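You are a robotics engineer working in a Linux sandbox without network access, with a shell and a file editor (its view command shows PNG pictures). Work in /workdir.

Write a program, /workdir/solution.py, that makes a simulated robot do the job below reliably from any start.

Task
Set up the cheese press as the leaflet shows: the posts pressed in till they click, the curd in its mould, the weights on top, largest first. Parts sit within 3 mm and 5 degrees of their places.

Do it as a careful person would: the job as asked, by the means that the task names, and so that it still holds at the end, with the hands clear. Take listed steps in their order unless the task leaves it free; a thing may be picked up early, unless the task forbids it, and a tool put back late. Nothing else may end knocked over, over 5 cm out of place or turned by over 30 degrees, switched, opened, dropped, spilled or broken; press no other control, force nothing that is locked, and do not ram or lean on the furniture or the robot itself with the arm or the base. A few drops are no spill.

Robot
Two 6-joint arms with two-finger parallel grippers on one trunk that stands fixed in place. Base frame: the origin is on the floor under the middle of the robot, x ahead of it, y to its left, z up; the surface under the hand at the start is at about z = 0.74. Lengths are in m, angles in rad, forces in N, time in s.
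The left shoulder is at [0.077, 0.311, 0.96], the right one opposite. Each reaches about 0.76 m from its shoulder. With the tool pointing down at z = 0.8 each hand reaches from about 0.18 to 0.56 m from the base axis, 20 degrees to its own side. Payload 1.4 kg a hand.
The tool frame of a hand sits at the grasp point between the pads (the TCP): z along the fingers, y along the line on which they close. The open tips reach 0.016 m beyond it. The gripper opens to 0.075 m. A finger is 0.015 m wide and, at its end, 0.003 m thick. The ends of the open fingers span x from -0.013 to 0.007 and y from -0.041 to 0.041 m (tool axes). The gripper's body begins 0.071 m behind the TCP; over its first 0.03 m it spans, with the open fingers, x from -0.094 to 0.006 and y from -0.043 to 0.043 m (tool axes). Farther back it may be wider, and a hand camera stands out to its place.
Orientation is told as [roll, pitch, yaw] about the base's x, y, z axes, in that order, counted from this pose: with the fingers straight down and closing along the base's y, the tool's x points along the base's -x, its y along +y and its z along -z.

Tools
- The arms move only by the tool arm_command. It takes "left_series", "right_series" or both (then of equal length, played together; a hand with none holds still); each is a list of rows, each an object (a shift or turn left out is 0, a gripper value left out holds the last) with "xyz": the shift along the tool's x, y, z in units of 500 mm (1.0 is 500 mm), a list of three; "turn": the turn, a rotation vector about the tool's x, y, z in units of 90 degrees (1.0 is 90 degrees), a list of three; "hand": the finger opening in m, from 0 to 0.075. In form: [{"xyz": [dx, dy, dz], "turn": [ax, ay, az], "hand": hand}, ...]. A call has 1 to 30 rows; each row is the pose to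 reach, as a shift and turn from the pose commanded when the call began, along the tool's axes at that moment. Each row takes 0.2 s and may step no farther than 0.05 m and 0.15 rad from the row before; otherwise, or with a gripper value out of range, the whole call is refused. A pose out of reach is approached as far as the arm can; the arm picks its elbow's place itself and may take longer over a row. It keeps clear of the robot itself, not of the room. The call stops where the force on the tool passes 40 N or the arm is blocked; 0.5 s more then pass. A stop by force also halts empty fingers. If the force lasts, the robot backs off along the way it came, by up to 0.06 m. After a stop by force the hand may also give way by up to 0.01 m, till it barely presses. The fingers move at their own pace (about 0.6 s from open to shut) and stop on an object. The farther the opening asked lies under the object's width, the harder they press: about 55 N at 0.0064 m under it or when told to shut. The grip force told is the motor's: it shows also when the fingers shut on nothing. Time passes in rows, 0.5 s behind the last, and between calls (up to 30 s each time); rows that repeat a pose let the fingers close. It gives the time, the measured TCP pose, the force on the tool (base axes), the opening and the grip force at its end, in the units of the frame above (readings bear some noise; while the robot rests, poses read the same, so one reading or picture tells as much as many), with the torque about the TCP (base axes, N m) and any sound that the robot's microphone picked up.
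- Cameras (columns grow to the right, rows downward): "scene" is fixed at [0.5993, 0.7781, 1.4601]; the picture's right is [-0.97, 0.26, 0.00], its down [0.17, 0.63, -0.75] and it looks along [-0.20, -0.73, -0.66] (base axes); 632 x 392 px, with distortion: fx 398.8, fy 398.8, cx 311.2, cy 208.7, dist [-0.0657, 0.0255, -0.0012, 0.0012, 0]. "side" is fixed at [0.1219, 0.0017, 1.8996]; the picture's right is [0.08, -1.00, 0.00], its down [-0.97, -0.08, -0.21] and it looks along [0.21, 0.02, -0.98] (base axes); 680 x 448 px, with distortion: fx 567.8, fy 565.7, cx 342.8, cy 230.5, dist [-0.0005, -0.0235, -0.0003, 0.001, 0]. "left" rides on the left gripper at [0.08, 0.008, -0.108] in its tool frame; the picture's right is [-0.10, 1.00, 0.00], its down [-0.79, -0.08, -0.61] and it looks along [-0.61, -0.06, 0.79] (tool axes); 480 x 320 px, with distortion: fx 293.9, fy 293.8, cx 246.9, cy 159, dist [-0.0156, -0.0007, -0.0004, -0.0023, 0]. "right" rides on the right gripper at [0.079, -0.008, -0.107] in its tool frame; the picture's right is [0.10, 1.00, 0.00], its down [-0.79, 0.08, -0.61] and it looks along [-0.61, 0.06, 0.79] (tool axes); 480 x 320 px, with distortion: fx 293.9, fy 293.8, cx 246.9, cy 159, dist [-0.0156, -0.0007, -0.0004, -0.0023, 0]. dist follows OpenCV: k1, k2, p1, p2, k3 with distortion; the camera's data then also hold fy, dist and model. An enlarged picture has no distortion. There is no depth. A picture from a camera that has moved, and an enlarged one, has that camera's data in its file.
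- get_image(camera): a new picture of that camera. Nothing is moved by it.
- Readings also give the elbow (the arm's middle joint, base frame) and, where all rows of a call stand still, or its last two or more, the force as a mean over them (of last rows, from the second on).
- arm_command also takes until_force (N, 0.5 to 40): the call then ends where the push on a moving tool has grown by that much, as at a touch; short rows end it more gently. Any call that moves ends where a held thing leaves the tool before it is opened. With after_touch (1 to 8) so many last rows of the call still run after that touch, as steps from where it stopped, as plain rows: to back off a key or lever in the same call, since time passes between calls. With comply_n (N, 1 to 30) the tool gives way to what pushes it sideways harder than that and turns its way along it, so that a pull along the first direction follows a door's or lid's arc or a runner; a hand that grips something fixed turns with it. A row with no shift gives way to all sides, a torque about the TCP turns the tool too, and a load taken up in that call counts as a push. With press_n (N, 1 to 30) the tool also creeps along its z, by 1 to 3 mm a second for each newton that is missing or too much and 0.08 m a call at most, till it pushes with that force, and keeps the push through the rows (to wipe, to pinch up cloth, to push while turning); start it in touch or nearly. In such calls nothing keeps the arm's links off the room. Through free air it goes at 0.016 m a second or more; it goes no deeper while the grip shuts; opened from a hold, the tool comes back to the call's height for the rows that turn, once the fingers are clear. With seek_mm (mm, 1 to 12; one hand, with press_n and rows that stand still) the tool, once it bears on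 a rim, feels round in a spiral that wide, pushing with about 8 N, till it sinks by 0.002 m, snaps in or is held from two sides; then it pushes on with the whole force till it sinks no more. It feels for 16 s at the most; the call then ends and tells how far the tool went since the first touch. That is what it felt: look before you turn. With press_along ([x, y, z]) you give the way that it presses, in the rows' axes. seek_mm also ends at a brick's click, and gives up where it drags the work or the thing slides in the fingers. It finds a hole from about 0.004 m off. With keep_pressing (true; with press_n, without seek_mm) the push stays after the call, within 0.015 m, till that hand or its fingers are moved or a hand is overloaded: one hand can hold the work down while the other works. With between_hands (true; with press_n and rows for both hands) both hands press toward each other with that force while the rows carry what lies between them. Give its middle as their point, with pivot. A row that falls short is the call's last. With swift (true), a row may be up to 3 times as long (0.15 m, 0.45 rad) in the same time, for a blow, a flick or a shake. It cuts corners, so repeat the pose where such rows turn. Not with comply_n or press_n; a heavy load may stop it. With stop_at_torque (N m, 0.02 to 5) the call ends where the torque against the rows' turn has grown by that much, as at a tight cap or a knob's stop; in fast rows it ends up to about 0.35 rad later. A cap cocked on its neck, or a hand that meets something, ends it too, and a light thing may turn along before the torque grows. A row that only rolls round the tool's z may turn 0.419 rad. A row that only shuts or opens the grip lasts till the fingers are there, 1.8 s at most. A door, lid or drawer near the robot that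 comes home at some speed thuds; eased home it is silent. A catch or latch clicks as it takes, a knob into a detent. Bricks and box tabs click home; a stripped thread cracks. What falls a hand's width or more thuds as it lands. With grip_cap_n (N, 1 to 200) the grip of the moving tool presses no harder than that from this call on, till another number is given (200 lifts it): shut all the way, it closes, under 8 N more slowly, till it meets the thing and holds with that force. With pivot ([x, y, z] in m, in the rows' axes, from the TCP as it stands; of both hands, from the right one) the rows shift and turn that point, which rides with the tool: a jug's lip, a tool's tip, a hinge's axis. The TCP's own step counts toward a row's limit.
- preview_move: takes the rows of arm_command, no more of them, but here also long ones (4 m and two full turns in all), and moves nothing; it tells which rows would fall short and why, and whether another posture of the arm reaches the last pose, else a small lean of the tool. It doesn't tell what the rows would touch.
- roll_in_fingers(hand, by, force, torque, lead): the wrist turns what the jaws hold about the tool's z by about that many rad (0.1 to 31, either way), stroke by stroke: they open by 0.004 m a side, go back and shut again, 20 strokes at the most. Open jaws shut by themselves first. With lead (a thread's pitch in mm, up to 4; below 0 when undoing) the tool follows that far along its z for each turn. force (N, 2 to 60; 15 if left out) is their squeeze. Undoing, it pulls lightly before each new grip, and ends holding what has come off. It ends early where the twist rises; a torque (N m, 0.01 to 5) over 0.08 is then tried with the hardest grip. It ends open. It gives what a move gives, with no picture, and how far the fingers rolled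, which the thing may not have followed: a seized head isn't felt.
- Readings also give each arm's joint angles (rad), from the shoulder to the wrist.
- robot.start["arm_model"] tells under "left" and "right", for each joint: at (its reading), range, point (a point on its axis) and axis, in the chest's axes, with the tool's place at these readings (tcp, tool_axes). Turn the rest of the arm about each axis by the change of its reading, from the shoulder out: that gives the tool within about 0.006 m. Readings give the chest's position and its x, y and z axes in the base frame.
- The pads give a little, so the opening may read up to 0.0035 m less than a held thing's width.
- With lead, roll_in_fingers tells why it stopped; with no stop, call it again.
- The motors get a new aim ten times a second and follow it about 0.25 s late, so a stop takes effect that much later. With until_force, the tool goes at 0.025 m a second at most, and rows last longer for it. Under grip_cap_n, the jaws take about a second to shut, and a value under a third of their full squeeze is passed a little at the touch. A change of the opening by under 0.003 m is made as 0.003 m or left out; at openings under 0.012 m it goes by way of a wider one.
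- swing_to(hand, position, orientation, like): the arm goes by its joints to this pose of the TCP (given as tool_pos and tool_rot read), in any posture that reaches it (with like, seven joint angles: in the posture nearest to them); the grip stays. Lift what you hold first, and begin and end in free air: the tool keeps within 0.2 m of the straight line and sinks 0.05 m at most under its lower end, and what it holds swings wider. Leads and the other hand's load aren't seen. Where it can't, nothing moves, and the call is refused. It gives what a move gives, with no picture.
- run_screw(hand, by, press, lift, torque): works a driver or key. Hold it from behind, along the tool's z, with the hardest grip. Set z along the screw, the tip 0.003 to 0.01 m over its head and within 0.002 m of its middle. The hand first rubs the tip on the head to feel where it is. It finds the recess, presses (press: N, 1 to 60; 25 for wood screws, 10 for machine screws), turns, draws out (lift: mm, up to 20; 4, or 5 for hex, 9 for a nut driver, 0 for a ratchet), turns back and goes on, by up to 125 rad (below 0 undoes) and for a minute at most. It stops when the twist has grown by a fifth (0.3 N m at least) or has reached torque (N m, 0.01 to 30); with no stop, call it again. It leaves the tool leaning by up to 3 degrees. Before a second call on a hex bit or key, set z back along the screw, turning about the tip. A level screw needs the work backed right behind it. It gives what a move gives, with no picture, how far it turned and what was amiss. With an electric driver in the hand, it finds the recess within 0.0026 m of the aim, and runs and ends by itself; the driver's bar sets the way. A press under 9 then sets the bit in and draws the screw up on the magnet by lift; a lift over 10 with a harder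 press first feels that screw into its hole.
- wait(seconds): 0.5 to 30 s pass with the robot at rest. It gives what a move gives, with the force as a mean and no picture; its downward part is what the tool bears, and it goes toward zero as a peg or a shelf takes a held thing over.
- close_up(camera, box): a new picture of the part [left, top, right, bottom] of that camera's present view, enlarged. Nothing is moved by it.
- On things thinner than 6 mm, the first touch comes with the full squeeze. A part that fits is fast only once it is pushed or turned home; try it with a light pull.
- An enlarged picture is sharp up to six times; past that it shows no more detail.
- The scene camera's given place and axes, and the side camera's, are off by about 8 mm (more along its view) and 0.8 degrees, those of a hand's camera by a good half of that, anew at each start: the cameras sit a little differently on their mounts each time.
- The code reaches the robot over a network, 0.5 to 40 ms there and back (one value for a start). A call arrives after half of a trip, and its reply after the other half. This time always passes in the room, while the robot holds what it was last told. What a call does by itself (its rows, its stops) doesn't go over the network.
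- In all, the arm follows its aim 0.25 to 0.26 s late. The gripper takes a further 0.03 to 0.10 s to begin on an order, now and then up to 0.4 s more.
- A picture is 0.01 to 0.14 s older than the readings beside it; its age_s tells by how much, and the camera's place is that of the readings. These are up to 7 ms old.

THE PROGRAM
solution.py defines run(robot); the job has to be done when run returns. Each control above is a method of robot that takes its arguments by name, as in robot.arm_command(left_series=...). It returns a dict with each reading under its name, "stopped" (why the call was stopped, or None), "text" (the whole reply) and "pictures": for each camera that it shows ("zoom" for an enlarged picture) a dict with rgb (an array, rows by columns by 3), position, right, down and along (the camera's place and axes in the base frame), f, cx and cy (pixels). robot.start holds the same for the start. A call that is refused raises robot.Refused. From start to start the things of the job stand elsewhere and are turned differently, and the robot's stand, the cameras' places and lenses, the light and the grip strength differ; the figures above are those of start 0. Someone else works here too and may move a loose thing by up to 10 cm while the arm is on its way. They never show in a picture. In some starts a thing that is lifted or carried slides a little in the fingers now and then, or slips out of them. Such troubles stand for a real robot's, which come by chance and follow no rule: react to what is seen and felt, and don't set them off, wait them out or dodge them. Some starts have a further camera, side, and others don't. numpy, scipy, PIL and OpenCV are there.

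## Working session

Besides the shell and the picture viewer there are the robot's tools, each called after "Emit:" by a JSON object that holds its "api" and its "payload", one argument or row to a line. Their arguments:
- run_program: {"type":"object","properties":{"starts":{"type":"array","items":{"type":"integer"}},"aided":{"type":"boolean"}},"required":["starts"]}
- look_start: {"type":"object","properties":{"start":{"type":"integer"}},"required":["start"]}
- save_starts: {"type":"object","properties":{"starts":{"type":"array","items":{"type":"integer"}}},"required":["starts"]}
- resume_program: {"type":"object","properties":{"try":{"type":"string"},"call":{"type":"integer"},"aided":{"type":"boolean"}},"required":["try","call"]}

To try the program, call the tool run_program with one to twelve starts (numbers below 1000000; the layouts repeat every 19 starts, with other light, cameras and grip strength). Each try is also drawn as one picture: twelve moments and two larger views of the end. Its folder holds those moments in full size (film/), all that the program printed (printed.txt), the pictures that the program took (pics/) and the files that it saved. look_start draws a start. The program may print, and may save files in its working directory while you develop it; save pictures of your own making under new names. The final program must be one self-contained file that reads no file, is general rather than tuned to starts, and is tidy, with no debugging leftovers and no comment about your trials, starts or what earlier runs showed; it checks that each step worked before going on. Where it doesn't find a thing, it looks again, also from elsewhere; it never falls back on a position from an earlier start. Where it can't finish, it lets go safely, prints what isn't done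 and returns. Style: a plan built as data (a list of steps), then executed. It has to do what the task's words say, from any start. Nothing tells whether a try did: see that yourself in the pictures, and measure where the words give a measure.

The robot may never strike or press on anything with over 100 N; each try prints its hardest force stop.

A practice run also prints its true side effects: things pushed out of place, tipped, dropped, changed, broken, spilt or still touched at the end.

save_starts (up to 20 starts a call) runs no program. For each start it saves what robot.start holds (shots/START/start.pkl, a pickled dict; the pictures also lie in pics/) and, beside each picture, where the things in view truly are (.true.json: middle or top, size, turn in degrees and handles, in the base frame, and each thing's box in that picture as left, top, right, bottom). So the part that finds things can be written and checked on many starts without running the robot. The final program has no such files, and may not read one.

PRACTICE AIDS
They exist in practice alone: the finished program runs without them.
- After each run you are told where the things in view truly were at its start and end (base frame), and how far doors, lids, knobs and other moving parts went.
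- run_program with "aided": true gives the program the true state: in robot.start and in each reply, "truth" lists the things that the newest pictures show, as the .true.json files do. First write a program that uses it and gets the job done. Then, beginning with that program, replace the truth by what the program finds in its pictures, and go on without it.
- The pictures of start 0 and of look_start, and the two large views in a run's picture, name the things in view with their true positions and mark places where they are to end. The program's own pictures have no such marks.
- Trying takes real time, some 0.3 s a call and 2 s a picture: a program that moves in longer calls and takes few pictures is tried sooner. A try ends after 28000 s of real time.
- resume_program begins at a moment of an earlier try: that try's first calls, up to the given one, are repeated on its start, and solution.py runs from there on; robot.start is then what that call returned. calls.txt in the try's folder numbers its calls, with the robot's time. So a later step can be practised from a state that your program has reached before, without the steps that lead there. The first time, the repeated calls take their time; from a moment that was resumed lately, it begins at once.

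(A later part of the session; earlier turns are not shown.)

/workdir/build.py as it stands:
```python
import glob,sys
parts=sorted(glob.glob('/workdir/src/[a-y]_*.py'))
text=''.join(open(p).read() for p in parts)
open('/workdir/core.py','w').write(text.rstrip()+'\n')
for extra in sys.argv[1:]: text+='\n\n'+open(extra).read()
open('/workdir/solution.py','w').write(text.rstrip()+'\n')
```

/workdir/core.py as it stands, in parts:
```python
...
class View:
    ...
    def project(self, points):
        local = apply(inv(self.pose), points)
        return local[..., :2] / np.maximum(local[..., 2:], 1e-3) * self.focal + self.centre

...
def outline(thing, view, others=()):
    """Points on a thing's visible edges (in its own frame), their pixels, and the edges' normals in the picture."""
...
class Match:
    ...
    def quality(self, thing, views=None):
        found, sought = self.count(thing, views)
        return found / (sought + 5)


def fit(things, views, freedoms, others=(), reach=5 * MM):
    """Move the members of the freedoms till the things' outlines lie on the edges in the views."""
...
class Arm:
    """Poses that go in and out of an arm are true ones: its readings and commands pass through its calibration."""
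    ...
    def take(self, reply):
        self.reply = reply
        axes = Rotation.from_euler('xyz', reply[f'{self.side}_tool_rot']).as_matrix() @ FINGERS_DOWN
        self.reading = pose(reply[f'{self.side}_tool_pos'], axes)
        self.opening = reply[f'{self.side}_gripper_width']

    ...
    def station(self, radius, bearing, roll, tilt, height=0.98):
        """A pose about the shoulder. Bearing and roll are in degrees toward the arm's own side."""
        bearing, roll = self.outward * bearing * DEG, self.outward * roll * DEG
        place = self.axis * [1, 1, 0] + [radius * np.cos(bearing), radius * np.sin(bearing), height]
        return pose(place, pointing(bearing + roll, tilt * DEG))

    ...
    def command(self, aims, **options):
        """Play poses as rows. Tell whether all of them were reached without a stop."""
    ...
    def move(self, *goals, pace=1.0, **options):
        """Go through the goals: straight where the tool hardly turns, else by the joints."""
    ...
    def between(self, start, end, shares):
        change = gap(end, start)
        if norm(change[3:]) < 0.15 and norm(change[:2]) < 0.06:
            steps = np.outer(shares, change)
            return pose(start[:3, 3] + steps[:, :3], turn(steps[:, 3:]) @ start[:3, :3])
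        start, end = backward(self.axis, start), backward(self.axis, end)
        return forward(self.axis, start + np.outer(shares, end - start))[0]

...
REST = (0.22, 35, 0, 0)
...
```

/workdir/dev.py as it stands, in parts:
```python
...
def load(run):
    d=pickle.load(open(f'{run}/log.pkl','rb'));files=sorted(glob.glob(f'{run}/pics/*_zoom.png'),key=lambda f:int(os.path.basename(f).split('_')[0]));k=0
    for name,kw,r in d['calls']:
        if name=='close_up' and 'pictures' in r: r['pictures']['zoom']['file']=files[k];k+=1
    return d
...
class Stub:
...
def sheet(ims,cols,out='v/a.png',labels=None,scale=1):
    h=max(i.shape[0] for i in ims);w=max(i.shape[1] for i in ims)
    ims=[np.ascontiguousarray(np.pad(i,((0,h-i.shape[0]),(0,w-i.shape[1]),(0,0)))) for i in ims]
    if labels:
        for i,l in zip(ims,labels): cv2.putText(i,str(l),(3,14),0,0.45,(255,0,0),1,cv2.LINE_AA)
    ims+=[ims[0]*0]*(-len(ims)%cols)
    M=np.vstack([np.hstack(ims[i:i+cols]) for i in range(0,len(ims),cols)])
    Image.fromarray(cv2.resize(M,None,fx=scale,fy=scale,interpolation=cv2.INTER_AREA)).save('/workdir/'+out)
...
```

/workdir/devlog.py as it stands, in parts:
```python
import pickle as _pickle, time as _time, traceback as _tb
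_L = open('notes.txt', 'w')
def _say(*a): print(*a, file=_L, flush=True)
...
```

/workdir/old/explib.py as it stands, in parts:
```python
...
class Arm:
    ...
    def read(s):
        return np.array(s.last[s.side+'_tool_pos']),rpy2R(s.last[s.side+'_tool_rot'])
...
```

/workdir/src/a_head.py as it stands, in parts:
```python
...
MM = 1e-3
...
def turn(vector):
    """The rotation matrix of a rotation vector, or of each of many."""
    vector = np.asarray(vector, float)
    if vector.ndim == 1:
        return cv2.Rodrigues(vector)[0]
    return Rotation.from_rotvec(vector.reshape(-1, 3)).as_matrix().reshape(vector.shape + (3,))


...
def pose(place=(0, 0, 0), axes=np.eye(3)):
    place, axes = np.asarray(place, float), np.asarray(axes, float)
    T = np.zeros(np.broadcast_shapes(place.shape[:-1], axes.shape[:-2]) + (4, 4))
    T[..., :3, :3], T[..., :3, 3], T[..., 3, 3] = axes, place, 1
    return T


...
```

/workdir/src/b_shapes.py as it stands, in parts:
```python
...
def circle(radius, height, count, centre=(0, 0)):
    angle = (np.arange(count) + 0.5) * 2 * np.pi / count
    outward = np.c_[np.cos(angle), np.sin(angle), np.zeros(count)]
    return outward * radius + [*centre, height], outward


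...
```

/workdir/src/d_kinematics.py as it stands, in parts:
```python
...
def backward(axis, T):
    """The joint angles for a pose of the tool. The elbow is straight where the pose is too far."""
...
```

```bash
cd /workdir; cp solution.py runs/008_start40/sol.py; cut -c1-230 runs/008_start40/notes.txt | head -150
```

```text
base [433.4  -5.4 757.5] 0
rack [610.8 277.6 761.5] 1
post 1 [611.9 187.2 819.5] 1
post 2 [612.2 247.2 819.8] 1
post 3 [612.4 307.2 820.2] 1
post 4 [612.7 367.2 820.6] 1
plate [ 583.4 -355.4  782.7] 1
dish [430.4 213.7 757.6] 0
mould [533.4 195.8 779.8] 1
curd [539.5 383.  767.2] 2
follower [404.5 369.1 763.3] 2
pusher [531.8 257.7 763.7] 1
large weight [ 428.4 -275.1  760.5] 2
middle weight [ 356.4 -380.1  761.6] 18
small weight [ 425.2 -185.6  763.9] 2
#82 ===== dish
#84 spot q 0.92 [-1.9 -1.8  3.7] lean 0.4 z 750.4
#87 spot q 0.95 [ 1.4  2.4 -0.3] lean 0.4 z 750.1
#94 spot q 0.95 [-0.9 -1.9 -0.2] lean 0.4 z 750.0
#97 closed 2.9 mm 29.5 N
#99 lifted q 0.95 [-1.7  0.2 -0.6  0.6 -0.3 -0.6] open 2.9
#103 meas 313/334 215/281 116/139 205/211 hand [ 0.7  1.3 -0.9] grip [ 0.5  0.3  0.2 -0.3 -0.   0.1] off [-0.6  2.3 26.9] lean 0.2
#108 settled 0.2
#110 meas 296/320 225/285 126/141 205/214 hand [-0.1 -0.3 -0.5] grip [-0.1 -0.3  0.1 -0.2  0.2 -0. ] off [-0.1 -0.6  9.3] lean 0.2
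#111 down [ 0.5 -0.9  2.7] F [0.4 0.4 0.3]
#113 meas 258/281 196/246 117/134 210/221 hand [ 0.2 -0.3  0.1] grip [ 0.3  0.1 -0.4 -0.  -0.   0.1] off [ 0.5 -1.   3.2] lean 0.1
#115 released
#115 ===== mould
#118 spot q 0.95 [ 1.6  0.1 -0.5] lean 0.8 z 751.3
#121 spot q 0.80 [ 1.2 -3.7 -2.6] lean 0.9 z 748.7
#136 spot q 0.73 [-0.7  1.7  1.7] lean 0.5 z 750.4
#142 closed 58.2 mm 15.7 N
#144 lifted q 0.80 [-0.1  0.6 -0.2 -0.8 -0.8  0.4] open 58.2
#148 meas 142/168 82/97 86/86 190/192 168/175 139/169 hand [ 0.9  0.9 -0.3] grip [ 1.1 -0.7 -0.8  0.2  0.3 -0.1] off [-0.1  2.9 29.5] lean 1.0
#155 settled 3.3
#157 meas 137/166 67/81 109/112 198/202 203/212 110/136 hand [-1.5 -1.3 -0.6] grip [ 0.   0.1  0.5  0.   0.  -0. ] off [-2.4  0.7  8.4] lean 0.5
#164 settled 1.4
#166 meas 134/166 86/103 99/99 199/203 212/220 113/137 hand [ 0.1 -0.4  0.2] grip [ 0.6 -0.1 -0.6  0.1  0.2 -0. ] off [-0.  -0.4 13.7] lean 0.4
#167 down [ 1.6 -0.1  6. ] F [-2.1  2.3  0.9]
#169 meas 141/165 66/80 108/110 200/206 213/223 114/139 hand [ 0.2 -0.2  0.5] grip [-0.2  0.1  0.3 -0.1 -0.3  0. ] off [ 2.3 -0.3  6.3] lean 1.1
#171 released
#171 ===== curd
#174 spot q 0.95 [-2.2  1.3  2.3] lean 4.8 z 751.0
#177 spot q 0.98 [-0.2 -1.5  0.5] lean 2.9 z 751.5
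#183 spot q 0.88 [-0.5 -0.   0.6] lean 3.0 z 752.1
#189 closed 48.2 mm 7.1 N
#191 lifted q 0.76 [ 0.5 -0.1  0.4  0.2 -0.7 -0.2] open 48.2
#195 meas 63/71 38/49 65/65 151/154 96/106 113/124 hand [ 0.5  1.2 -0.7] grip [ 0.3 -0.9 -0.1  0.7 -0.6 -0.2] off [ 1.5  1.3 78.5] lean 1.3
#202 settled 1.9
#204 meas 58/66 39/51 70/70 158/165 91/103 92/99 hand [-1.6 -1.7  0.2] grip [ 0.4  0.5 -0.4 -0.3  0.2  0.1] off [-0.1 -1.  59.9] lean 0.4
#211 settled 2.2
#213 meas 55/67 40/49 73/75 161/166 92/102 88/97 hand [ 1.1  0.8 -0.3] grip [ 0.2  0.  -0.4 -0.1  0.3  0.1] off [-0.4  1.3 56.2] lean 0.5
#220 settled 1.0
#222 meas 58/68 42/51 71/71 160/166 92/102 88/99 hand [0.4 0.5 0.2] grip [ 0.1  0.1  0.6 -0.1 -0.3 -0. ] off [ 0.4 -0.3 58.2] lean 0.4
#223 down [ 2.  -1.2 52.2] F [ 1.7 -1.1  0.7]
#224 down [ 1.3 -0.9 40.1] F [ 2.4 -1.8 -0.9]
#226 meas 37/41 18/26 81/81 162/166 87/101 85/95 hand [ 0.4  0.1 -0. ] grip [-0.4 -0.4  0.4  0.4 -2.6 -0.2] off [ 1.2 -1.  39.8] lean 3.0
#228 released
#228 ===== follower
#231 spot q 0.84 [-0.9  0.2  2.6] lean 0.8 z 752.6
#234 spot q 0.85 [ 0.1 -0.9 -0.2] lean 0.7 z 752.5
#239 spot q 0.85 [-0.1  0.3 -0.4] lean 0.8 z 752.1
#241 closed 15.1 mm 22.6 N
#243 lifted q 0.78 [ 0.2  0.  -0.2 -0.2 -0.1  0.1] open 15.0
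#247 meas 82/96 67/68 101/101 160/163 97/103 84/103 hand [ 0.4  0.6 -1. ] grip [ 0.3 -0.5  0.6 -0.6  0.4  0.3] off [ 1.8  1.2 31.2] lean 1.2
#250 settled 0.5
#252 meas 79/90 65/68 113/114 162/165 94/101 75/93 hand [-1.5 -1.4 -0. ] grip [ 0.   0.6  0.3 -0.5  0.1  0. ] off [-1.3 -1.1 21.1] lean 0.5
#254 settled 0.4
#256 meas 80/90 64/68 113/114 162/165 96/102 78/95 hand [ 0.1 -0.4 -0.1] grip [ 0.2 -0.6 -0.3  0.2 -0.1  0.1] off [-0.4 -0.4 21.3] lean 0.1
#257 down [-0.7 -0.2 13. ] F [ 2.8 -1.8  0. ]
#258 down [ 0.9 -0.8  9.6] F [-0.6  0.2  0.3]
#260 meas 66/67 37/41 124/126 162/165 115/122 97/114 hand [0.1 0.4 0.6] grip [ 0.   0.1  0.3  0.8 -0.2 -0.2] off [ 0.9 -0.4 10.2] lean 1.3
#262 released
#262 ===== pusher
#265 spot q 0.76 [-2.8  0.5  4.5] lean 2.9 z 752.2
#268 spot q 0.90 [-0.5 -1.7  0.5] lean 0.4 z 752.7
#281 spot q 0.91 [-0.3  1.6  0.2] lean 0.8 z 752.9
#283 closed 37.5 mm 22.8 N
#285 lifted q 0.89 [-0.6 -0.2  1.3 -0.   0.5  0.1] open 37.5
#289 meas 89/94 46/50 78/79 148/153 43/47 26/41 hand [ 0.9  1.1 -0.8] grip [ 0.7  0.2  0.3  0.1  0.3 -0.1] off [ 1.3  1.4 42. ] lean 0.4
#294 settled 0.6
#296 meas 86/90 43/52 86/86 153/158 20/23 24/26 hand [-1.3 -0.9  0.1] grip [-0.3 -0.4  0.   0.1  0.1  0.1] off [-0.9 -1.8 23.6] lean 0.1
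#298 settled 0.4
#300 meas 86/90 45/52 84/85 155/158 19/22 23/27 hand [-0.6 -0.7 -0. ] grip [-0.1 -0.1 -0.   0.  -0.   0. ] off [-0.4 -0.9 24.4] lean 0.2
#301 down [-0.6 -0.3 15.3] F [ 0.9 -0.9  0.1]
#302 down [0.7 0.3 4.6] F [ 0.2 -0.2 -0.3]
#304 meas 82/83 41/52 93/94 154/158 16/18 5/5 hand [ 0.3 -0.3  0.3] grip [ 0.3  0.3  0.1 -0.2 -0.  -0. ] off [0.7 0.2 4.8] lean 0.3
#306 released
#306 ===== post 1
#309 spot q 0.72 [2.9 1.3 0.5] lean 1.8 z 750.5
#312 spot q 0.74 [-1.1 -0.1  1.7] lean 1.3 z 752.3
#321 spot q 0.78 [-0.2 -1.5 -1.3] lean 1.9 z 751.0
#329 closed 13.0 mm 58.3 N
#331 lifted q 0.67 [-1.7 -0.5  4.5  0.1 -1.3 -0.1] open 13.2
#335 meas 54/65 38/54 0/0 138/146 hand [ 0.9 -0.5 -0.6] grip [ 1.5  0.4 -3.1 -0.2  2.4  0.2] off [-4.2  0.2 45.6] lean 2.7
#342 settled 0.4
#344 meas 47/65 47/56 4/4 144/147 hand [-0.7 -0.2 -1.4] grip [-1.   0.3 -0.6 -0.1  0.1  0. ] off [-0.3 -0.2 28.9] lean 0.1
#345 down [ 1.1  0.2 20.8] F [-6.   3.6  0.9]
#346 down [ 2.4 -1.8 20. ] F [-6.5  4.4  3.5]
#348 meas 45/63 39/48 9/9 136/137 hand [-0.2 -0.1  1.1] grip [ 1.4 -0.  -3.  -0.   1.7  0.1] off [-0.2 -0.1 22.7] lean 1.0
#349 pressed [10.7 -9.  21.4] F [-1.3  2.  14.8]
#351 meas 54/60 8/46 0/0 147/151 hand [ 1.9 -1.1  0.1] grip [ 3.4 -0.5 -1.6  0.2  1.6 -0.2] off [ 9.7 -8.4 20.6] lean 1.4
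#353 released
#353 ===== post 2
#356 spot q 0.87 [ 4.1  1.5 -2. ] lean 3.1 z 748.4
#359 spot q 0.90 [-1.5 -0.2  3. ] lean 2.4 z 751.4
#374 spot q 0.89 [-1.9  0.   0.1] lean 2.2 z 751.5
#382 closed 12.9 mm 58.1 N
#384 lifted q 0.88 [-4.5 -0.3  2.8  0.1 -1.8 -0. ] open 12.9
#388 meas 75/81 53/62 51/56 93/102 hand [0.4 1.6 0.1] grip [ 0.1  0.1 -0.3 -0.  -0.6 -0. ] off [-9.9 -1.5 41. ] lean 3.1
#395 settled 5.6
#397 meas 73/82 48/56 54/62 87/95 hand [-0.3  0.1  0.5] grip [ 0.3 -0.1 -0.1 -0.   0.1  0. ] off [-2.3  0.8 24.2] lean 0.4
#404 settled 4.1
#406 meas 77/81 52/58 53/62 87/96 hand [-1.1 -0.5 -0.4] grip [-0.4 -0.   0.1 -0.  -0.   0. ] off [-2.3  0.5 25.2] lean 0.7
#413 settled 6.6
#415 meas 79/81 44/53 56/62 89/96 hand [0.7 0.2 0.2] grip [ 0.5  0.1 -0.5 -0.1  0.7  0.1] off [-1.3  1.2 22.9] lean 1.3
#422 settled 8.6
#424 meas 71/78 39/51 56/63 87/96 hand [-0.4  0.4 -0.3] grip [-0.4 -0.1  0.6  0.1 -0.4 -0. ] off [-0.7  0.6 19.9] lean 0.3
#425 down [-0.4  0.6 17.8] F [ 0.   0.5 -0.2]
#426 down [0.1 0.1 6.9] F [ 0.9 -0.7  0.2]
#428 meas 61/71 36/47 58/63 86/96 hand [ 0.1 -0.1  0.4] grip [ 0.2 -0.1 -0.2  0.1  0.3 -0.1] off [-0.2  0.   7.3] lean 0.7
#429 pressed [ 7.1 -8.3  5.5] F [-2.7  2.9 14.3]
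#431 meas 57/69 15/48 66/77 94/107 hand [ 0.5 -1.   1. ] grip [ 1.3 -0.3 -1.2  0.2  0.5 -0.1] off [ 6.6 -8.1  6.7] lean 1.9
#433 released
#433 ===== post 3
#437 spot q 0.92 [ 2.6  1.9 -0.5] lean 2.5 z 750.2
#440 spot q 0.92 [ 0.6 -1.7  1.3] lean 2.1 z 751.5
#455 spot q 0.92 [-0.7  0.6 -0.1] lean 2.4 z 751.5
#460 closed 13.0 mm 58.3 N
#462 lifted q 0.91 [-3.7  0.3  2.8 -0.4 -1.7  0.3] open 13.0
#466 meas 81/88 48/50 53/56 135/138 hand [-0.8  0.6  0.8] grip [ 0.1 -0.5 -0.7  0.  -0.3  0. ] off [-6.6 -0.4 36.8] lean 1.9
#473 settled 3.6
#475 meas 83/85 45/51 51/53 130/135 hand [-0.4  0.7 -0.4] grip [ 0.6  0.1 -0.9 -0.   0.7  0. ] off [-2.4  1.9 25.9] lean 1.0
#482 settled 4.0
#484 meas 83/85 38/44 54/55 126/129 hand [-0.4  0.3 -0.1] grip [-0.1 -0.1 -0.2  0.1  0.  -0.1] off [-1.8 -0.4 25.4] lean 0.5
#491 settled 1.3
#493 meas 82/85 40/49 49/50 134/139 hand [-0.2 -0.8  0.1] grip [-0.2  0.3 -0.4 -0.1  0.1  0.1] off [ 0.5 -0.4 28.2] lean 0.1
#494 down [ 0.5  0.1 22.1] F [-1.2  0.7  0.5]
#495 down [ 0.5 -0.6 10.1] F [ 4.5 -2.5 -0.8]
#497 meas 84/85 33/40 57/57 131/136 hand [ 0.2  0.5 -0.2] grip [ 0.1  0.  -0.6  0.   0.1 -0. ] off [ 0.6  0.2 10.3] lean 0.2
#498 pressed [10.6 -4.8  5.4] F [-6.   3.8 17.6]
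#500 meas 76/78 19/39 55/55 137/144 hand [ 0.4 -0.8  0.8] grip [ 6.3 -0.9 -5.3  0.4  3.8 -0.2] off [ 3.8 -2.4  6.7] lean 1.0
#502 released
#502 ===== post 4
#505 spot q 0.87 [ 3.   2.8 -1.4] lean 2.9 z 749.7
#508 spot q 0.90 [-0.7 -0.2  1.6] lean 2.2 z 751.3
#523 spot q 0.89 [ 0.3 -2.   0.5] lean 2.3 z 751.8
#531 closed 12.7 mm 58.4 N
#533 lifted q 0.87 [-0.5 -0.9  0.8  0.1  0.1 -0.2] open 12.7
#537 meas 72/86 41/56 104/113 107/119 hand [-0.3  1.   0.2] grip [-3.  -0.7  0.4  0.1 -2.6 -0.2] off [-0.6 -6.6 41.8] lean 2.8
```

View /workdir/runs/008_start40/film.png

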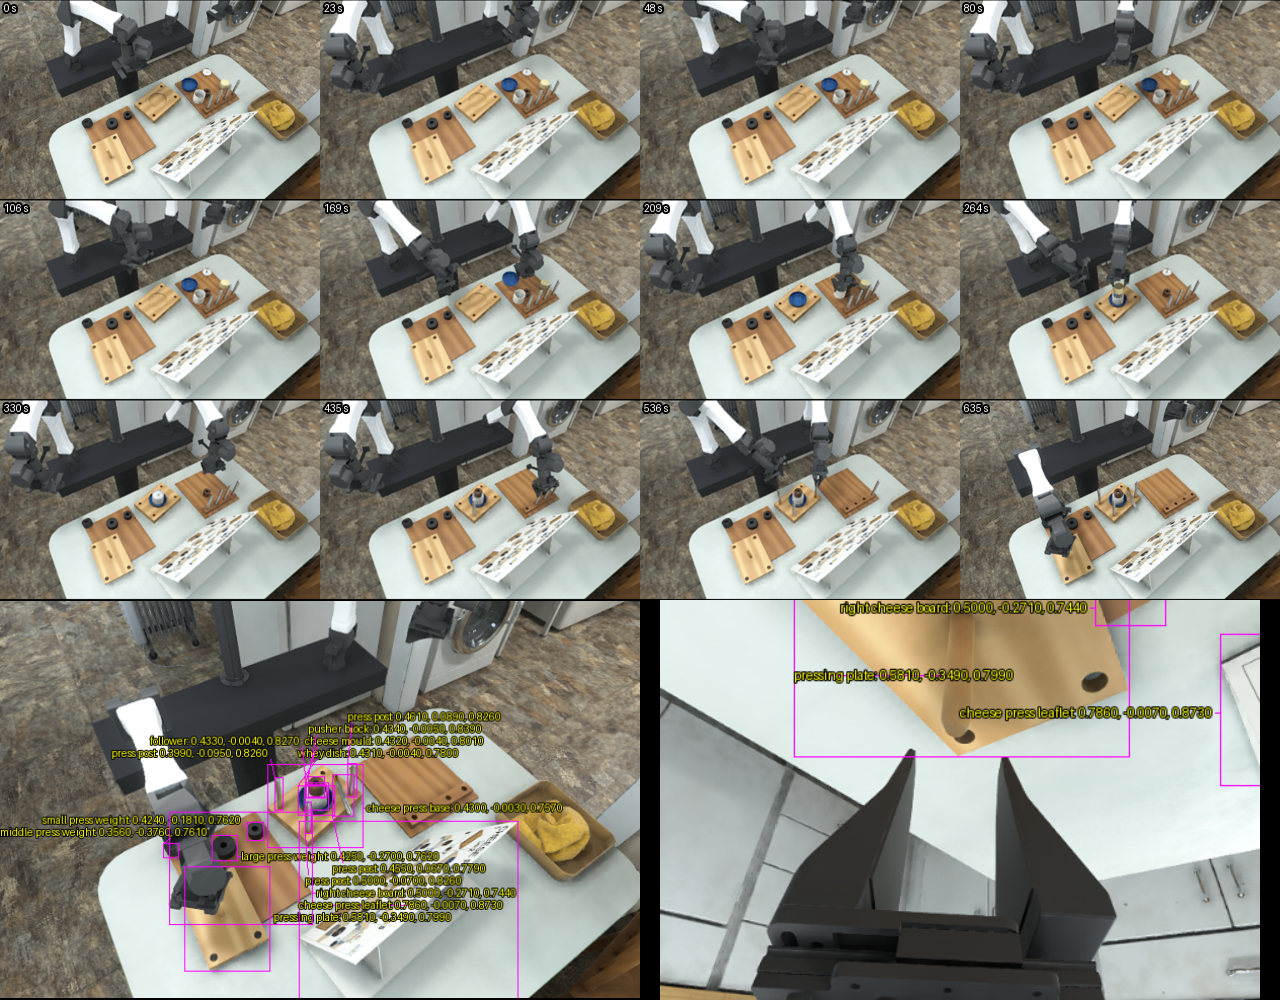

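```bash
cd /workdir; cat > tjoint.py <<'E'
from dev import *
import sys
def trace(run):
    d=load(run);arms={s:Arm(Stub(d['start']),s) for s in('left','right')};out=[]
    for i,(name,kw,r) in enumerate(d['calls']):
        if name!='arm_command' or 'refused' in r: continue
        for s,a in arms.items():
            R=kw.get(s+'_series')
            if R:
                x=R[-1];c0=backward(a.axis,a.aim);q0=backward(a.axis,a.reading)
                a.aim=a.aim@pose(np.array(x.get('xyz',[0,0,0]))*.5,turn(np.array(x.get('turn',[0.,0,0]))*np.pi/2));a.take(r)
                if r['stopped'] or 'press_n' in kw: a.aim=a.reading
                out.append((i+1,s,len(R),c0,backward(a.axis,a.aim),q0,backward(a.axis,a.reading),r))
        for a in arms.values(): a.take(r)
    return out
if __name__=='__main__':
    np.set_printoptions(precision=1,formatter={'float':lambda v:'%6.1f'%v})
    for i,s,n,c0,c,q0,q,r in trace(sys.argv[1]):
        if int(sys.argv[2])<=i<=int(sys.argv[3]): print(i,s[0],n,'dcmd',(c-c0)*1e3,'dq',(q-q0)*1e3,'lag',(c-q)*1e3)
E
python tjoint.py runs/008_start40 146 167;python tjoint.py runs/008_start40 386 429; python - <<'E'
from dev import *
d=load('runs/008_start40');print(d['calls'][428][2]['text'])
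E
```

```text
146 l 14 dcmd [-473.2  -15.6   33.7  -22.0   82.4  207.0] dq [-466.6  -31.4   18.8   -6.8   71.4  203.7] lag [  -5.1    2.4    8.1  -13.0    9.0    1.8]
149 l 3 dcmd [  -4.1   17.4   37.6  -63.9    8.0    1.5] dq [  -6.9   16.5   41.8  -65.3   10.2    2.7] lag [  -2.3    3.4    3.9  -11.7    6.8    0.6]
150 l 1 dcmd [  -5.2    5.3   -4.0   -3.9    8.0    1.7] dq [  -1.2    1.0    8.8  -13.7    4.0   -2.6] lag [  -6.3    7.6   -8.9   -1.9   10.8    4.8]
151 l 1 dcmd [  -3.9    4.2  -12.8    9.8    4.0    4.3] dq [  -2.5    5.4   -9.0    3.6    2.9    2.3] lag [  -7.7    6.5  -12.7    4.3   11.9    6.8]
152 l 1 dcmd [  -1.5   -1.1   -3.8    6.2    1.1    1.9] dq [  -4.9    3.6  -11.4    9.9    9.3    8.3] lag [  -4.3    1.7   -5.1    0.6    3.6    0.5]
153 l 1 dcmd [   3.5   -4.7    7.6   -3.7   -8.2   -6.3] dq [   2.1    0.3   -0.8    1.4   -4.0   -7.5] lag [  -2.9   -3.3    3.3   -4.6   -0.6    1.6]
154 l 1 dcmd [   1.4   -5.1    8.4   -5.2   -4.2    1.2] dq [   0.6   -2.0   15.6  -14.7   -3.1    2.3] lag [  -2.1   -6.4   -4.0    5.0   -1.7    0.5]
155 l 1 dcmd [   0.8   -3.1   -7.3    9.6   -1.1   -1.1] dq [   2.5   -0.9   -1.2    7.1   -1.6   -1.4] lag [  -3.8   -8.6  -10.0    7.5   -1.2    0.8]
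158 l 1 dcmd [   4.5   -2.4    0.8   -0.8   -2.9   -2.6] dq [   0.7   -0.7    0.4    0.3   -0.2   -0.6] lag [   0.1  -10.3   -9.6    6.3   -3.8   -1.2]
159 l 1 dcmd [   2.2   -3.9   -5.6    1.4   -2.2   -1.7] dq [   3.5   -3.1  -14.7   14.7   -4.8    0.4] lag [  -1.3  -11.1   -0.5   -7.0   -1.2   -3.4]
160 l 1 dcmd [  -1.4   -0.8    9.1  -13.4    2.6   -2.2] dq [  -5.1   -2.5    3.8  -13.2    3.7   -3.6] lag [   2.5   -9.4    4.8   -7.2   -2.3   -1.9]
161 l 1 dcmd [   3.8    1.7    5.3   -0.2   -1.1    1.5] dq [   4.9    0.5   12.4   -4.8   -2.4   -0.8] lag [   1.4   -8.2   -2.2   -2.5   -0.9    0.4]
162 l 1 dcmd [  -1.1    1.2   -7.1    4.7    1.4    2.3] dq [  -1.0    1.8  -12.3    9.5    1.6   -0.9] lag [   1.3   -8.7    3.0   -7.4   -1.2    3.6]
163 l 1 dcmd [  -0.1   -0.6    5.3   -4.9   -0.3    3.2] dq [   1.1   -0.5    0.0    0.3   -2.4    6.4] lag [   0.0   -8.9    8.3  -12.5    0.9    0.4]
164 l 1 dcmd [  -1.2   -0.1    5.2   -5.1    2.1   -3.2] dq [   0.5   -1.3    2.6   -3.3   -0.5   -1.4] lag [  -1.7   -7.7   10.8  -14.3    3.5   -1.4]
167 l 2 dcmd [  -1.4   16.3   21.6  -41.3    5.7    2.1] dq [  -0.8    2.7   32.0  -48.7    7.5    0.6] lag [  -2.3    5.9    0.4   -6.9    1.7    0.1]
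386 l 27 dcmd [-761.7 -193.4  365.3 -188.1   35.0   80.6] dq [-751.8 -180.3  311.6 -153.9  -13.3   99.9] lag [  -5.4  -69.0  -43.1   42.3   20.2   -6.4]
389 l 3 dcmd [  -3.3   32.0    8.5  -30.8    1.4    1.9] dq [  -0.8   25.5   16.1  -34.6   -0.1    1.0] lag [  -7.9  -62.5  -50.8   46.2   21.7   -5.5]
390 l 2 dcmd [ -11.6   -0.0   -5.2   -6.4   51.2  -19.4] dq [ -11.5    0.7   -1.5   -6.6   46.1  -19.2] lag [  -8.1  -63.1  -54.4   46.3   26.8   -5.8]
391 l 1 dcmd [  -0.1   -0.0   -3.6    0.1    5.1   -0.3] dq [  -2.1    4.1   -4.4   -0.3   10.1    1.9] lag [  -6.1  -67.3  -53.7   46.7   21.8   -7.9]
392 l 1 dcmd [   2.0    0.0    0.7    0.4   -5.0   -2.1] dq [   2.9    1.6   -3.1    1.3   -2.9   -1.7] lag [  -7.0  -68.9  -49.9   45.8   19.7   -8.3]
393 l 1 dcmd [  -0.9    0.0    3.8   -0.9   -2.1   -0.4] dq [  -2.9   -1.0    3.3   -2.3    1.0    1.7] lag [  -4.9  -67.8  -49.5   47.1   16.7  -10.4]
394 l 1 dcmd [   2.0   -0.0    0.4    1.3   -3.0   -2.1] dq [   4.2   -1.4    1.9   -2.5   -1.9   -3.7] lag [  -7.1  -66.4  -50.9   51.0   15.6   -8.9]
395 l 1 dcmd [  -2.1   -0.0   -1.5    3.9   -1.1    1.6] dq [  -3.1    2.4    1.7    0.8   -2.7    2.8] lag [  -6.1  -68.8  -54.1   54.1   17.2  -10.2]
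398 l 1 dcmd [   0.6    3.6   -4.6    2.4    0.1    1.7] dq [  -0.8    0.3   -2.2    2.0    1.4   -1.0] lag [  -4.7  -65.6  -56.5   54.5   15.9   -7.4]
399 l 1 dcmd [   2.4    0.0   -5.6    3.5    0.3    1.5] dq [   2.7    5.1  -15.7   12.5   -2.4   -0.5] lag [  -5.0  -70.6  -46.3   45.5   18.6   -5.4]
400 l 1 dcmd [  -0.3   -0.0   10.1   -9.0    2.7    2.0] dq [  -0.8    0.1    3.2   -5.1    4.5    0.7] lag [  -4.5  -70.8  -39.4   41.6   16.9   -4.1]
401 l 1 dcmd [   0.5    0.0    6.9   -3.9   -1.7    1.3] dq [   0.1    0.1   11.2  -12.2    0.0   -0.1] lag [  -4.0  -70.8  -43.6   49.9   15.1   -2.6]
402 l 1 dcmd [   0.4   -0.0   -4.2    8.3   -1.8    1.4] dq [   0.4   -1.6    2.7   -2.2   -2.1   -0.3] lag [  -4.0  -69.2  -50.6   60.5   15.5   -0.9]
403 l 1 dcmd [   0.1    0.0   -7.0   10.1    0.4    1.8] dq [   2.4   -0.2    2.0   -1.8   -0.7   -1.2] lag [  -6.3  -68.9  -59.6   72.4   16.6    2.2]
404 l 1 dcmd [  -2.4    0.0   -9.0    0.0    1.1    3.0] dq [  -0.8    1.5  -16.9   22.3    0.3   10.5] lag [  -7.9  -70.5  -51.6   50.0   17.3   -5.3]
407 l 1 dcmd [   2.2    0.9   -3.0    3.5    0.5   -0.9] dq [   0.8   -0.1   -1.1    1.2   -0.4   -0.7] lag [  -6.5  -69.5  -53.5   52.4   18.2   -5.5]
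408 l 1 dcmd [  -0.2   -0.0    6.0   -7.6    1.6   -7.7] dq [  -0.3    1.1   -1.4    0.4   -0.3   -5.9] lag [  -6.4  -70.6  -46.1   44.4   20.1   -7.2]
409 l 1 dcmd [   0.1    0.0    7.5   -8.0    1.9   -1.8] dq [  -3.0    2.7    5.3  -10.7    4.6    0.8] lag [  -3.4  -73.3  -43.8   47.0   17.3   -9.8]
410 l 1 dcmd [   3.1    0.0    2.2    2.7   -2.8   -2.5] dq [   2.0   -1.0    8.4   -9.4    0.1   -0.1] lag [  -2.3  -72.3  -50.0   59.1   14.4  -12.2]
411 l 1 dcmd [   1.1   -0.0   -6.2   12.1   -2.9   -2.5] dq [   0.2   -0.4   -0.9    1.2   -3.0   -5.5] lag [  -1.5  -71.9  -55.3   70.0   14.6   -9.3]
412 l 1 dcmd [   0.8   -0.0   -5.3    0.9    0.2    3.0] dq [   1.9    1.9   -5.7    7.8   -0.2    0.2] lag [  -2.6  -73.8  -54.8   63.1   14.9   -6.4]
413 l 1 dcmd [  -1.1    0.0    0.4    0.0    0.3    2.8] dq [  -2.9   -0.7    0.4    0.3   -0.1   -0.1] lag [  -0.8  -73.1  -54.8   62.8   15.3   -3.5]
416 l 2 dcmd [  -1.8  -15.0   31.7  -29.6    2.7    2.4] dq [   0.5   -3.6   10.9  -13.3    0.5    3.8] lag [  -3.1  -84.5  -34.0   46.5   17.5   -4.9]
417 l 1 dcmd [  -0.5   -0.0   20.8  -13.5    2.6    1.5] dq [   0.6   -4.7   31.3  -34.6    1.1    1.0] lag [  -4.2  -79.8  -44.5   67.5   19.0   -4.4]
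418 l 1 dcmd [  -1.1   -0.0  -10.5   13.5    1.5    0.5] dq [  -0.3   -1.1   -0.2    1.3    0.2    0.3] lag [  -5.0  -78.7  -54.8   79.8   20.4   -4.1]
419 l 1 dcmd [  -0.8    0.0  -10.2   -0.0    1.3    0.3] dq [   1.4    1.9  -21.2   24.3   -0.9   -1.0] lag [  -7.1  -80.7  -43.8   55.5   22.6   -2.8]
420 l 1 dcmd [  -2.1    0.0   11.0   -4.5    2.3    1.3] dq [  -1.0   -3.0   14.1  -15.1   -0.3   -1.0] lag [  -8.3  -77.7  -46.9   66.1   25.2   -0.6]
421 l 1 dcmd [  -1.1   -0.0   -3.1    4.5    2.6    2.3] dq [  -3.5   -0.2    2.4   -2.0    2.7    4.8] lag [  -5.9  -77.5  -52.3   72.7   25.0   -3.1]
422 l 1 dcmd [   2.4    0.0   -5.5    0.0   -0.2   -2.5] dq [   3.1    1.4   -7.5    8.1   -0.2   -0.0] lag [  -6.6  -78.9  -50.3   64.6   25.0   -5.6]
425 l 2 dcmd [  -0.9   18.2    4.3  -14.6    2.9    0.3] dq [  -0.7    3.1    3.3   -6.3    1.9   -0.2] lag [  -6.8  -63.8  -49.2   56.2   26.1   -5.0]
426 l 2 dcmd [  -0.2   10.9   22.5  -33.3    0.1    0.2] dq [   0.0   17.1   14.3  -29.5   -0.1    0.0] lag [  -7.0  -70.0  -41.1   52.3   26.3   -4.9]
429 l 8 dcmd [   6.2   55.3   96.1 -144.6  -24.4    4.7] dq [  -0.8  -14.8   55.0  -92.2    1.9   -0.2] lag [   0.0    0.0    0.0    0.0    0.0    0.0]
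t: 482.0
left_tool_pos: [0.4068, -0.0922, 0.8557]
left_tool_rot: [-0.007, -0.565, -0.784]
left_force: [-2.7, 2.9, 14.3]
left_mean force: [-0.77, 0.63, 12.99]
left_wrist_torque: [0.16, 0.21, 0.05]
left_gripper_width: 0.0129
left_finger_force: 57.9
left_joint angles: [0.852, 0.71, 0.0, 1.415, 0.45, 1.599, 0.056]
left_elbow: [0.187, 0.156, 1.1601]
right_tool_pos: [0.3411, -0.2224, 0.8856]
right_tool_rot: [-0.009, -0.636, 1.064]
right_force: [1.0, 0.5, -0.1]
right_mean force: [0.83, 0.05, -0.06]
right_wrist_torque: [0.02, 0.0, -0.02]
right_gripper_width: 0.075
right_finger_force: 0.1
right_joint angles: [0.093, -0.099, 0.0, 2.358, 0.483, 1.065, -0.864]
right_elbow: [0.0539, -0.3009, 1.2231]
left joints allow a turn about the tool's z of: [2.094, -1.92]
chest position: [-0.0004, 0.0002, 0.96]
chest axes: [[1.0, 0.0, 0.0003], [0.0, 1.0, -0.0002], [-0.0003, 0.0002, 1.0]]
```

```bash
cd /workdir; cat > exp2.py <<'E'
def run(robot):
    a = Arm(robot, 'left'); a.move(a.station(*REST)); T = a.station(0.46, -35, 0, 25, 0.97); a.move(T)
    def show(tag):
        c, q = backward(a.axis, a.aim), backward(a.axis, a.reading)
        _say('%-10s' % tag, 'lag', (c - q) * 1e3, 'xyz', (a.aim[:3, 3] - a.reading[:3, 3]) * 1e3)
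    def step(d, n=1, hold=0):
        G = pose(np.array(d) * MM) @ a.aim
        a.command(np.array(list(a.between(a.aim, G, np.arange(1, n + 1) / n)) + [G] * hold)); show(str(d))
    show('arrived')
    for k in range(2): a.take(robot.wait(seconds=1)); show('wait')
    for k in range(4): step((0, 0, 0))
    step((0, 0, -20), 3)
    for k in range(2): a.take(robot.wait(seconds=1)); show('wait')
    for k in range(3): step((0, 0, 0))
    step((0, 0, 0), 10)
    for d in [(2, 0, 0)] * 4 + [(-2, 0, 0)] * 4: step(d)
    _say('with hold')
    for d in [(2, 0, 0)] * 3 + [(-2, 0, 0)] * 3 + [(0, 0, -4)] * 3: step(d, 1, 5)
    _say('slow')
    for d in [(0, 0, 10), (0, 0, -10), (0, 5, 0), (0, -5, 0)]: step(d, 12)
E
python build.py exp2.py devlog.py
```

```text
(no output)
```

Emit:
{"api": "run_program", "payload": {
  "starts": [40],
  "aided": true
}}

```text
start 40: the program ran to its end; ended at 54 s after 36 calls; force stops 0; side effects: none; picture: runs/009_start40/film.png
truly, at the start (base frame, m): cheese press base middle [0.43, -0.002, 0.757], turned -76.0 degrees; whey dish middle [0.425, 0.215, 0.76], turned -90.0 degrees; cheese mould middle [0.53, 0.197, 0.777], turned -90.0 degrees; round of curd middle [0.531, 0.385, 0.767], turned 40.0 degrees; follower middle [0.399, 0.37, 0.762], turned -14.0 degrees; pusher block middle [0.525, 0.259, 0.765], turned 2.0 degrees; pressing plate middle [0.581, -0.349, 0.799], turned 177.0 degrees; large press weight middle [0.425, -0.27, 0.762], turned -89.0 degrees; middle press weight middle [0.356, -0.376, 0.761], turned -11.0 degrees; small press weight middle [0.424, -0.181, 0.762], turned -89.0 degrees; press post middle [0.61, 0.37, 0.818], turned -90.0 degrees; press post middle [0.61, 0.31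, 0.818], turned -90.0 degrees; press post middle [0.61, 0.25, 0.818], turned -90.0 degrees; press post middle [0.61, 0.19, 0.818], turned -90.0 degrees; right cheese board middle [0.5, -0.271, 0.744], turned -89.0 degrees; left cheese board middle [0.505, 0.28, 0.755], turned -90.0 degrees
truly, at the end (base frame, m): cheese press base middle [0.43, -0.002, 0.757], turned -76.0 degrees; whey dish middle [0.425, 0.215, 0.76], turned -90.0 degrees; cheese mould middle [0.53, 0.197, 0.777], turned -90.0 degrees; round of curd middle [0.531, 0.385, 0.767], turned 40.0 degrees; follower middle [0.399, 0.37, 0.762], turned -14.0 degrees; pusher block middle [0.525, 0.259, 0.765], turned 2.0 degrees; pressing plate middle [0.581, -0.349, 0.799], turned 177.0 degrees; large press weight middle [0.425, -0.27, 0.762], turned -89.0 degrees; middle press weight middle [0.356, -0.376, 0.761], turned -11.0 degrees; small press weight middle [0.424, -0.181, 0.762], turned -89.0 degrees; press post middle [0.61, 0.37, 0.818], turned -90.0 degrees; press post middle [0.61, 0.31, 0.818], turned -90.0 degrees; press post middle [0.61, 0.25, 0.818], turned -90.0 degrees; press post middle [0.61, 0.19, 0.818], turned -90.0 degrees; left cheese board middle [0.505, 0.28, 0.755], turned -90.0 degrees; right cheese board middle [0.5, -0.271, 0.744], turned -89.0 degrees
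calls 36 real 38 cpu 0
```

```bash
cd /workdir; cat runs/009_start40/notes.txt
```

```text
arrived    lag [-6.3  0.8  3.1 -7.3  6.   2.2] xyz [-0.3 -2.2 -0.9]
wait       lag [-6.2 -1.   6.4 -7.8  6.   2.2] xyz [-0.8 -1.8 -1.1]
wait       lag [-6.2 -1.   6.9 -8.2  6.   2.2] xyz [-0.8 -1.8 -1.2]
(0, 0, 0)  lag [-6.2 -1.   6.9 -8.2  6.   2.2] xyz [-0.8 -1.8 -1.2]
(0, 0, 0)  lag [-6.  -1.3  7.3 -8.3  5.9  2. ] xyz [-0.8 -1.7 -1.2]
(0, 0, 0)  lag [-6.  -1.3  7.3 -8.3  5.9  2. ] xyz [-0.8 -1.7 -1.2]
(0, 0, 0)  lag [-6.  -1.3  7.3 -8.3  5.9  2. ] xyz [-0.8 -1.7 -1.2]
(0, 0, -20) lag [-4.7  0.  11.8 -8.1  5.3  0.7] xyz [-1.5 -0.5 -3.2]
wait       lag [-5.2  0.2 11.6 -8.   5.6  1.2] xyz [-1.6 -0.7 -3.2]
wait       lag [-5.1  0.5 10.6 -7.5  5.5  1.1] xyz [-1.5 -0.7 -3.1]
(0, 0, 0)  lag [-5.1  0.5 10.6 -7.5  5.5  1.1] xyz [-1.5 -0.7 -3.1]
(0, 0, 0)  lag [-5.1  0.5 10.6 -7.5  5.5  1.1] xyz [-1.5 -0.7 -3.1]
(0, 0, 0)  lag [-5.1  0.5 10.6 -7.5  5.5  1.1] xyz [-1.5 -0.7 -3.1]
(0, 0, 0)  lag [-5.1  0.5 10.2 -7.1  5.5  1.1] xyz [-1.5 -0.7 -3. ]
(2, 0, 0)  lag [-3.1  4.3  2.7 -5.3  4.7 -0.7] xyz [ 0.1 -0.8 -2.4]
(2, 0, 0)  lag [-1.7  3.4 -1.6 -0.1  4.1 -2. ] xyz [ 0.3 -0.2 -1. ]
(2, 0, 0)  lag [-0.5  4.1 -2.3 -0.1  3.2 -3.9] xyz [ 0.7  0.1 -1.1]
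(2, 0, 0)  lag [ 0.2  3.  -1.2  1.8  3.3 -3.7] xyz [ 0.3  0.8 -1.1]
(-2, 0, 0) lag [-1.3 -1.5  6.   1.1  3.4 -1.4] xyz [-1.4  1.  -1.3]
(-2, 0, 0) lag [-1.1 -8.   8.2 -3.5  2.7 -0.7] xyz [-0.9  0.6  1.2]
(-2, 0, 0) lag [ -4.1 -10.9  11.1  -7.6   3.9   2. ] xyz [-1.4 -0.6  1.8]
(-2, 0, 0) lag [ -4.8 -12.   12.8  -8.1   6.2   2.6] xyz [-1.6 -0.4  1.8]
with hold
(2, 0, 0)  lag [-3.1 -5.4  1.6 -3.5  5.5  1.1] xyz [ 0.1 -0.7  2.1]
(2, 0, 0)  lag [-2.6  1.  -4.3 -0.1  4.5 -1.1] xyz [ 0.6 -0.9  0.9]
(2, 0, 0)  lag [-1.1  6.7 -5.5  2.4  4.3 -1.6] xyz [ 0.7 -0.1 -1.4]
(-2, 0, 0) lag [-2.9  0.1  4.4 -0.9  5.   0. ] xyz [-1.   0.1 -1.4]
(-2, 0, 0) lag [-3.8 -7.6  3.2 -3.9  5.8  1.7] xyz [-0.3 -0.8  2.6]
(-2, 0, 0) lag [-5.3 -8.3  5.5 -4.6  6.4  3.1] xyz [-1.  -1.1  2.2]
(0, 0, -4) lag [-5.8 -6.6  2.8 -4.6  7.6  3.6] xyz [-0.5 -1.5  2.3]
(0, 0, -4) lag [-5.4 -3.5 -0.9 -3.   6.5  3.3] xyz [-0.1 -1.8  2. ]
(0, 0, -4) lag [-4.2 -3.8  5.  -6.6  6.   2.1] xyz [-0.3 -1.   0.5]
slow
(0, 0, 10) lag [-4.4 -6.8 -5.5  4.9  6.9  4.2] xyz [-0.4 -1.   4.4]
(0, 0, -10) lag [-5.1 -1.6  2.9 -6.7  6.3  2.9] xyz [-0.1 -1.6  0.2]
(0, 5, 0)  lag [  1.7 -11.8  11.1  -6.6   2.6  -5.1] xyz [0.  1.8 2.1]
(0, -5, 0) lag [-4.6  1.5 -8.3  5.4  5.   4.3] xyz [-0.2 -1.6  1.6]
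```

```bash
cd /workdir; cat > replay.py <<'E'
"""Replay a logged run through a solution file. usage: replay(run, sol, hook); fits are recorded in FITS with the call number."""
import pickle,glob,os,sys,copy,numpy as np,types,cv2
from PIL import Image
class Done(BaseException): pass
class Replayer:
    class Refused(Exception): pass
    def __init__(s,run,until=10**9):
        d=pickle.load(open(f'{run}/log.pkl','rb'));s.start=d['start'];s.log=d['calls'];s.calls=[];s.until=until
        files=sorted(glob.glob(f'{run}/pics/*_zoom.png'),key=lambda f:int(os.path.basename(f).split('_')[0]));k=0
        for name,kw,r in s.log:
            if name=='close_up' and 'pictures' in r: r['pictures']['zoom']['file']=files[k];k+=1
    def __getattr__(s,name):
        def call(**kw):
            i=len(s.calls)
            if i>=min(len(s.log),s.until): raise Done
            n,k,r=s.log[i]
            if n!=name: print('DIVERGED at',i+1,n,name);raise Done
            s.calls.append(0)
            if 'refused' in r: raise s.Refused(r['refused'])
            if n=='close_up':
                p=dict(r['pictures']['zoom']);p['rgb']=np.array(Image.open(p['file']).convert('RGB'));return dict(r,pictures={'zoom':p})
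            return r
        return call
def module(path):
    src=open(path).read()
    if 'import pickle as _pickle' in src: src=src[:src.index('import pickle as _pickle')]
    m=types.ModuleType('sol');sys.modules['sol']=m;exec(compile(src,path,'exec'),m.__dict__);return m
def record(run,sol,until=10**9,since=0):
    m=module(sol);r=Replayer(run,until);F=[];fit=m.fit
    def snap(xs): return [copy.copy(x) for x in xs]
    def spy(things,views,freedoms,others=(),reach=0.005):
        if len(r.calls)<since: return fit(things,views,freedoms,others,reach)
        before=snap(things),snap(views);match=fit(things,views,freedoms,others,reach)
        F.append(dict(call=len(r.calls),who=sys._getframe(1).f_code.co_name,before=before,things=snap(things),views=snap(views),others=snap([o for o in others if o not in things]),q=[match.quality(t) for t in things]));return match
    m.fit=spy
    try: m.run(r)
    except Done: pass
    except Exception as e: print('ended:',repr(e))
    return m,F,r
def paint(m,f,i,scale=1,crop=None):
    v=f['views'][i];im=cv2.resize(v.rgb,None,fx=scale,fy=scale,interpolation=cv2.INTER_CUBIC)
    for t in f['things']:
        for p in m.outline(t,v,f['others']+f['things'])[1]: cv2.circle(im,tuple(np.round(((p+0.5)*scale-0.5)*16).astype(int).tolist()),12,(255,0,255),-1,cv2.LINE_AA,4)
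    if crop is not None:
        c=((v.project(crop[0])+.5)*scale).astype(int);h=crop[1];im=np.pad(im,((h,h),(h,h),(0,0)))[c[1]:c[1]+2*h,c[0]:c[0]+2*h]
    return im
E
cat > t1.py <<'E'
from replay import *
from dev import sheet
m,F,r=record('runs/008_start40','runs/008_start40/sol.py',since=300)
ims=[];L=[]
for c in (344,348,424,493):
    f=[f for f in F if f['call']==c][-1]
    for i in (0,1): ims.append(paint(m,f,i));L.append(c)
f=max([f for f in F if f['call']==F[-1]['call']],key=lambda f:f['q'][0]);print(f['call'],f['q'])
for i in range(len(f['views'])): ims.append(paint(m,f,i));L.append(f['call'])
sheet(ims,3,labels=L)
E
OMP_NUM_THREADS=1 python t1.py; tail -12 runs/008_start40/notes.txt | head -5; grep -A4 "= plate" runs/008_start*/notes.txt | grep spot
```

```text
ended: Trouble('the plate is not where it was')
588 [np.float64(0.371007371007371)]
#588 spot q 0.37 [ 1.7 -5.  -4.6] lean 0.9 z 747.3
Traceback (most recent call last):
  File "solution.py", line 1523, in run
    try: _run(r)
         ~~~~^^^
runs/008_start38/notes.txt-#600 spot q 0.96 [ 0.  -2.4 -0.3] lean 0.5 z 752.1
runs/008_start40/notes.txt-#585 spot q 0.96 [0.4 1.8 1.1] lean 0.4 z 751.8
runs/008_start40/notes.txt-#588 spot q 0.37 [ 1.7 -5.  -4.6] lean 0.9 z 747.3
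runs/008_start42/notes.txt-#538 spot q 0.95 [ 1.9 -1.1  0.4] lean 0.4 z 751.3
runs/008_start42/notes.txt-#541 spot q 0.36 [-1.3  1.  -0.3] lean 0.5 z 751.0
```

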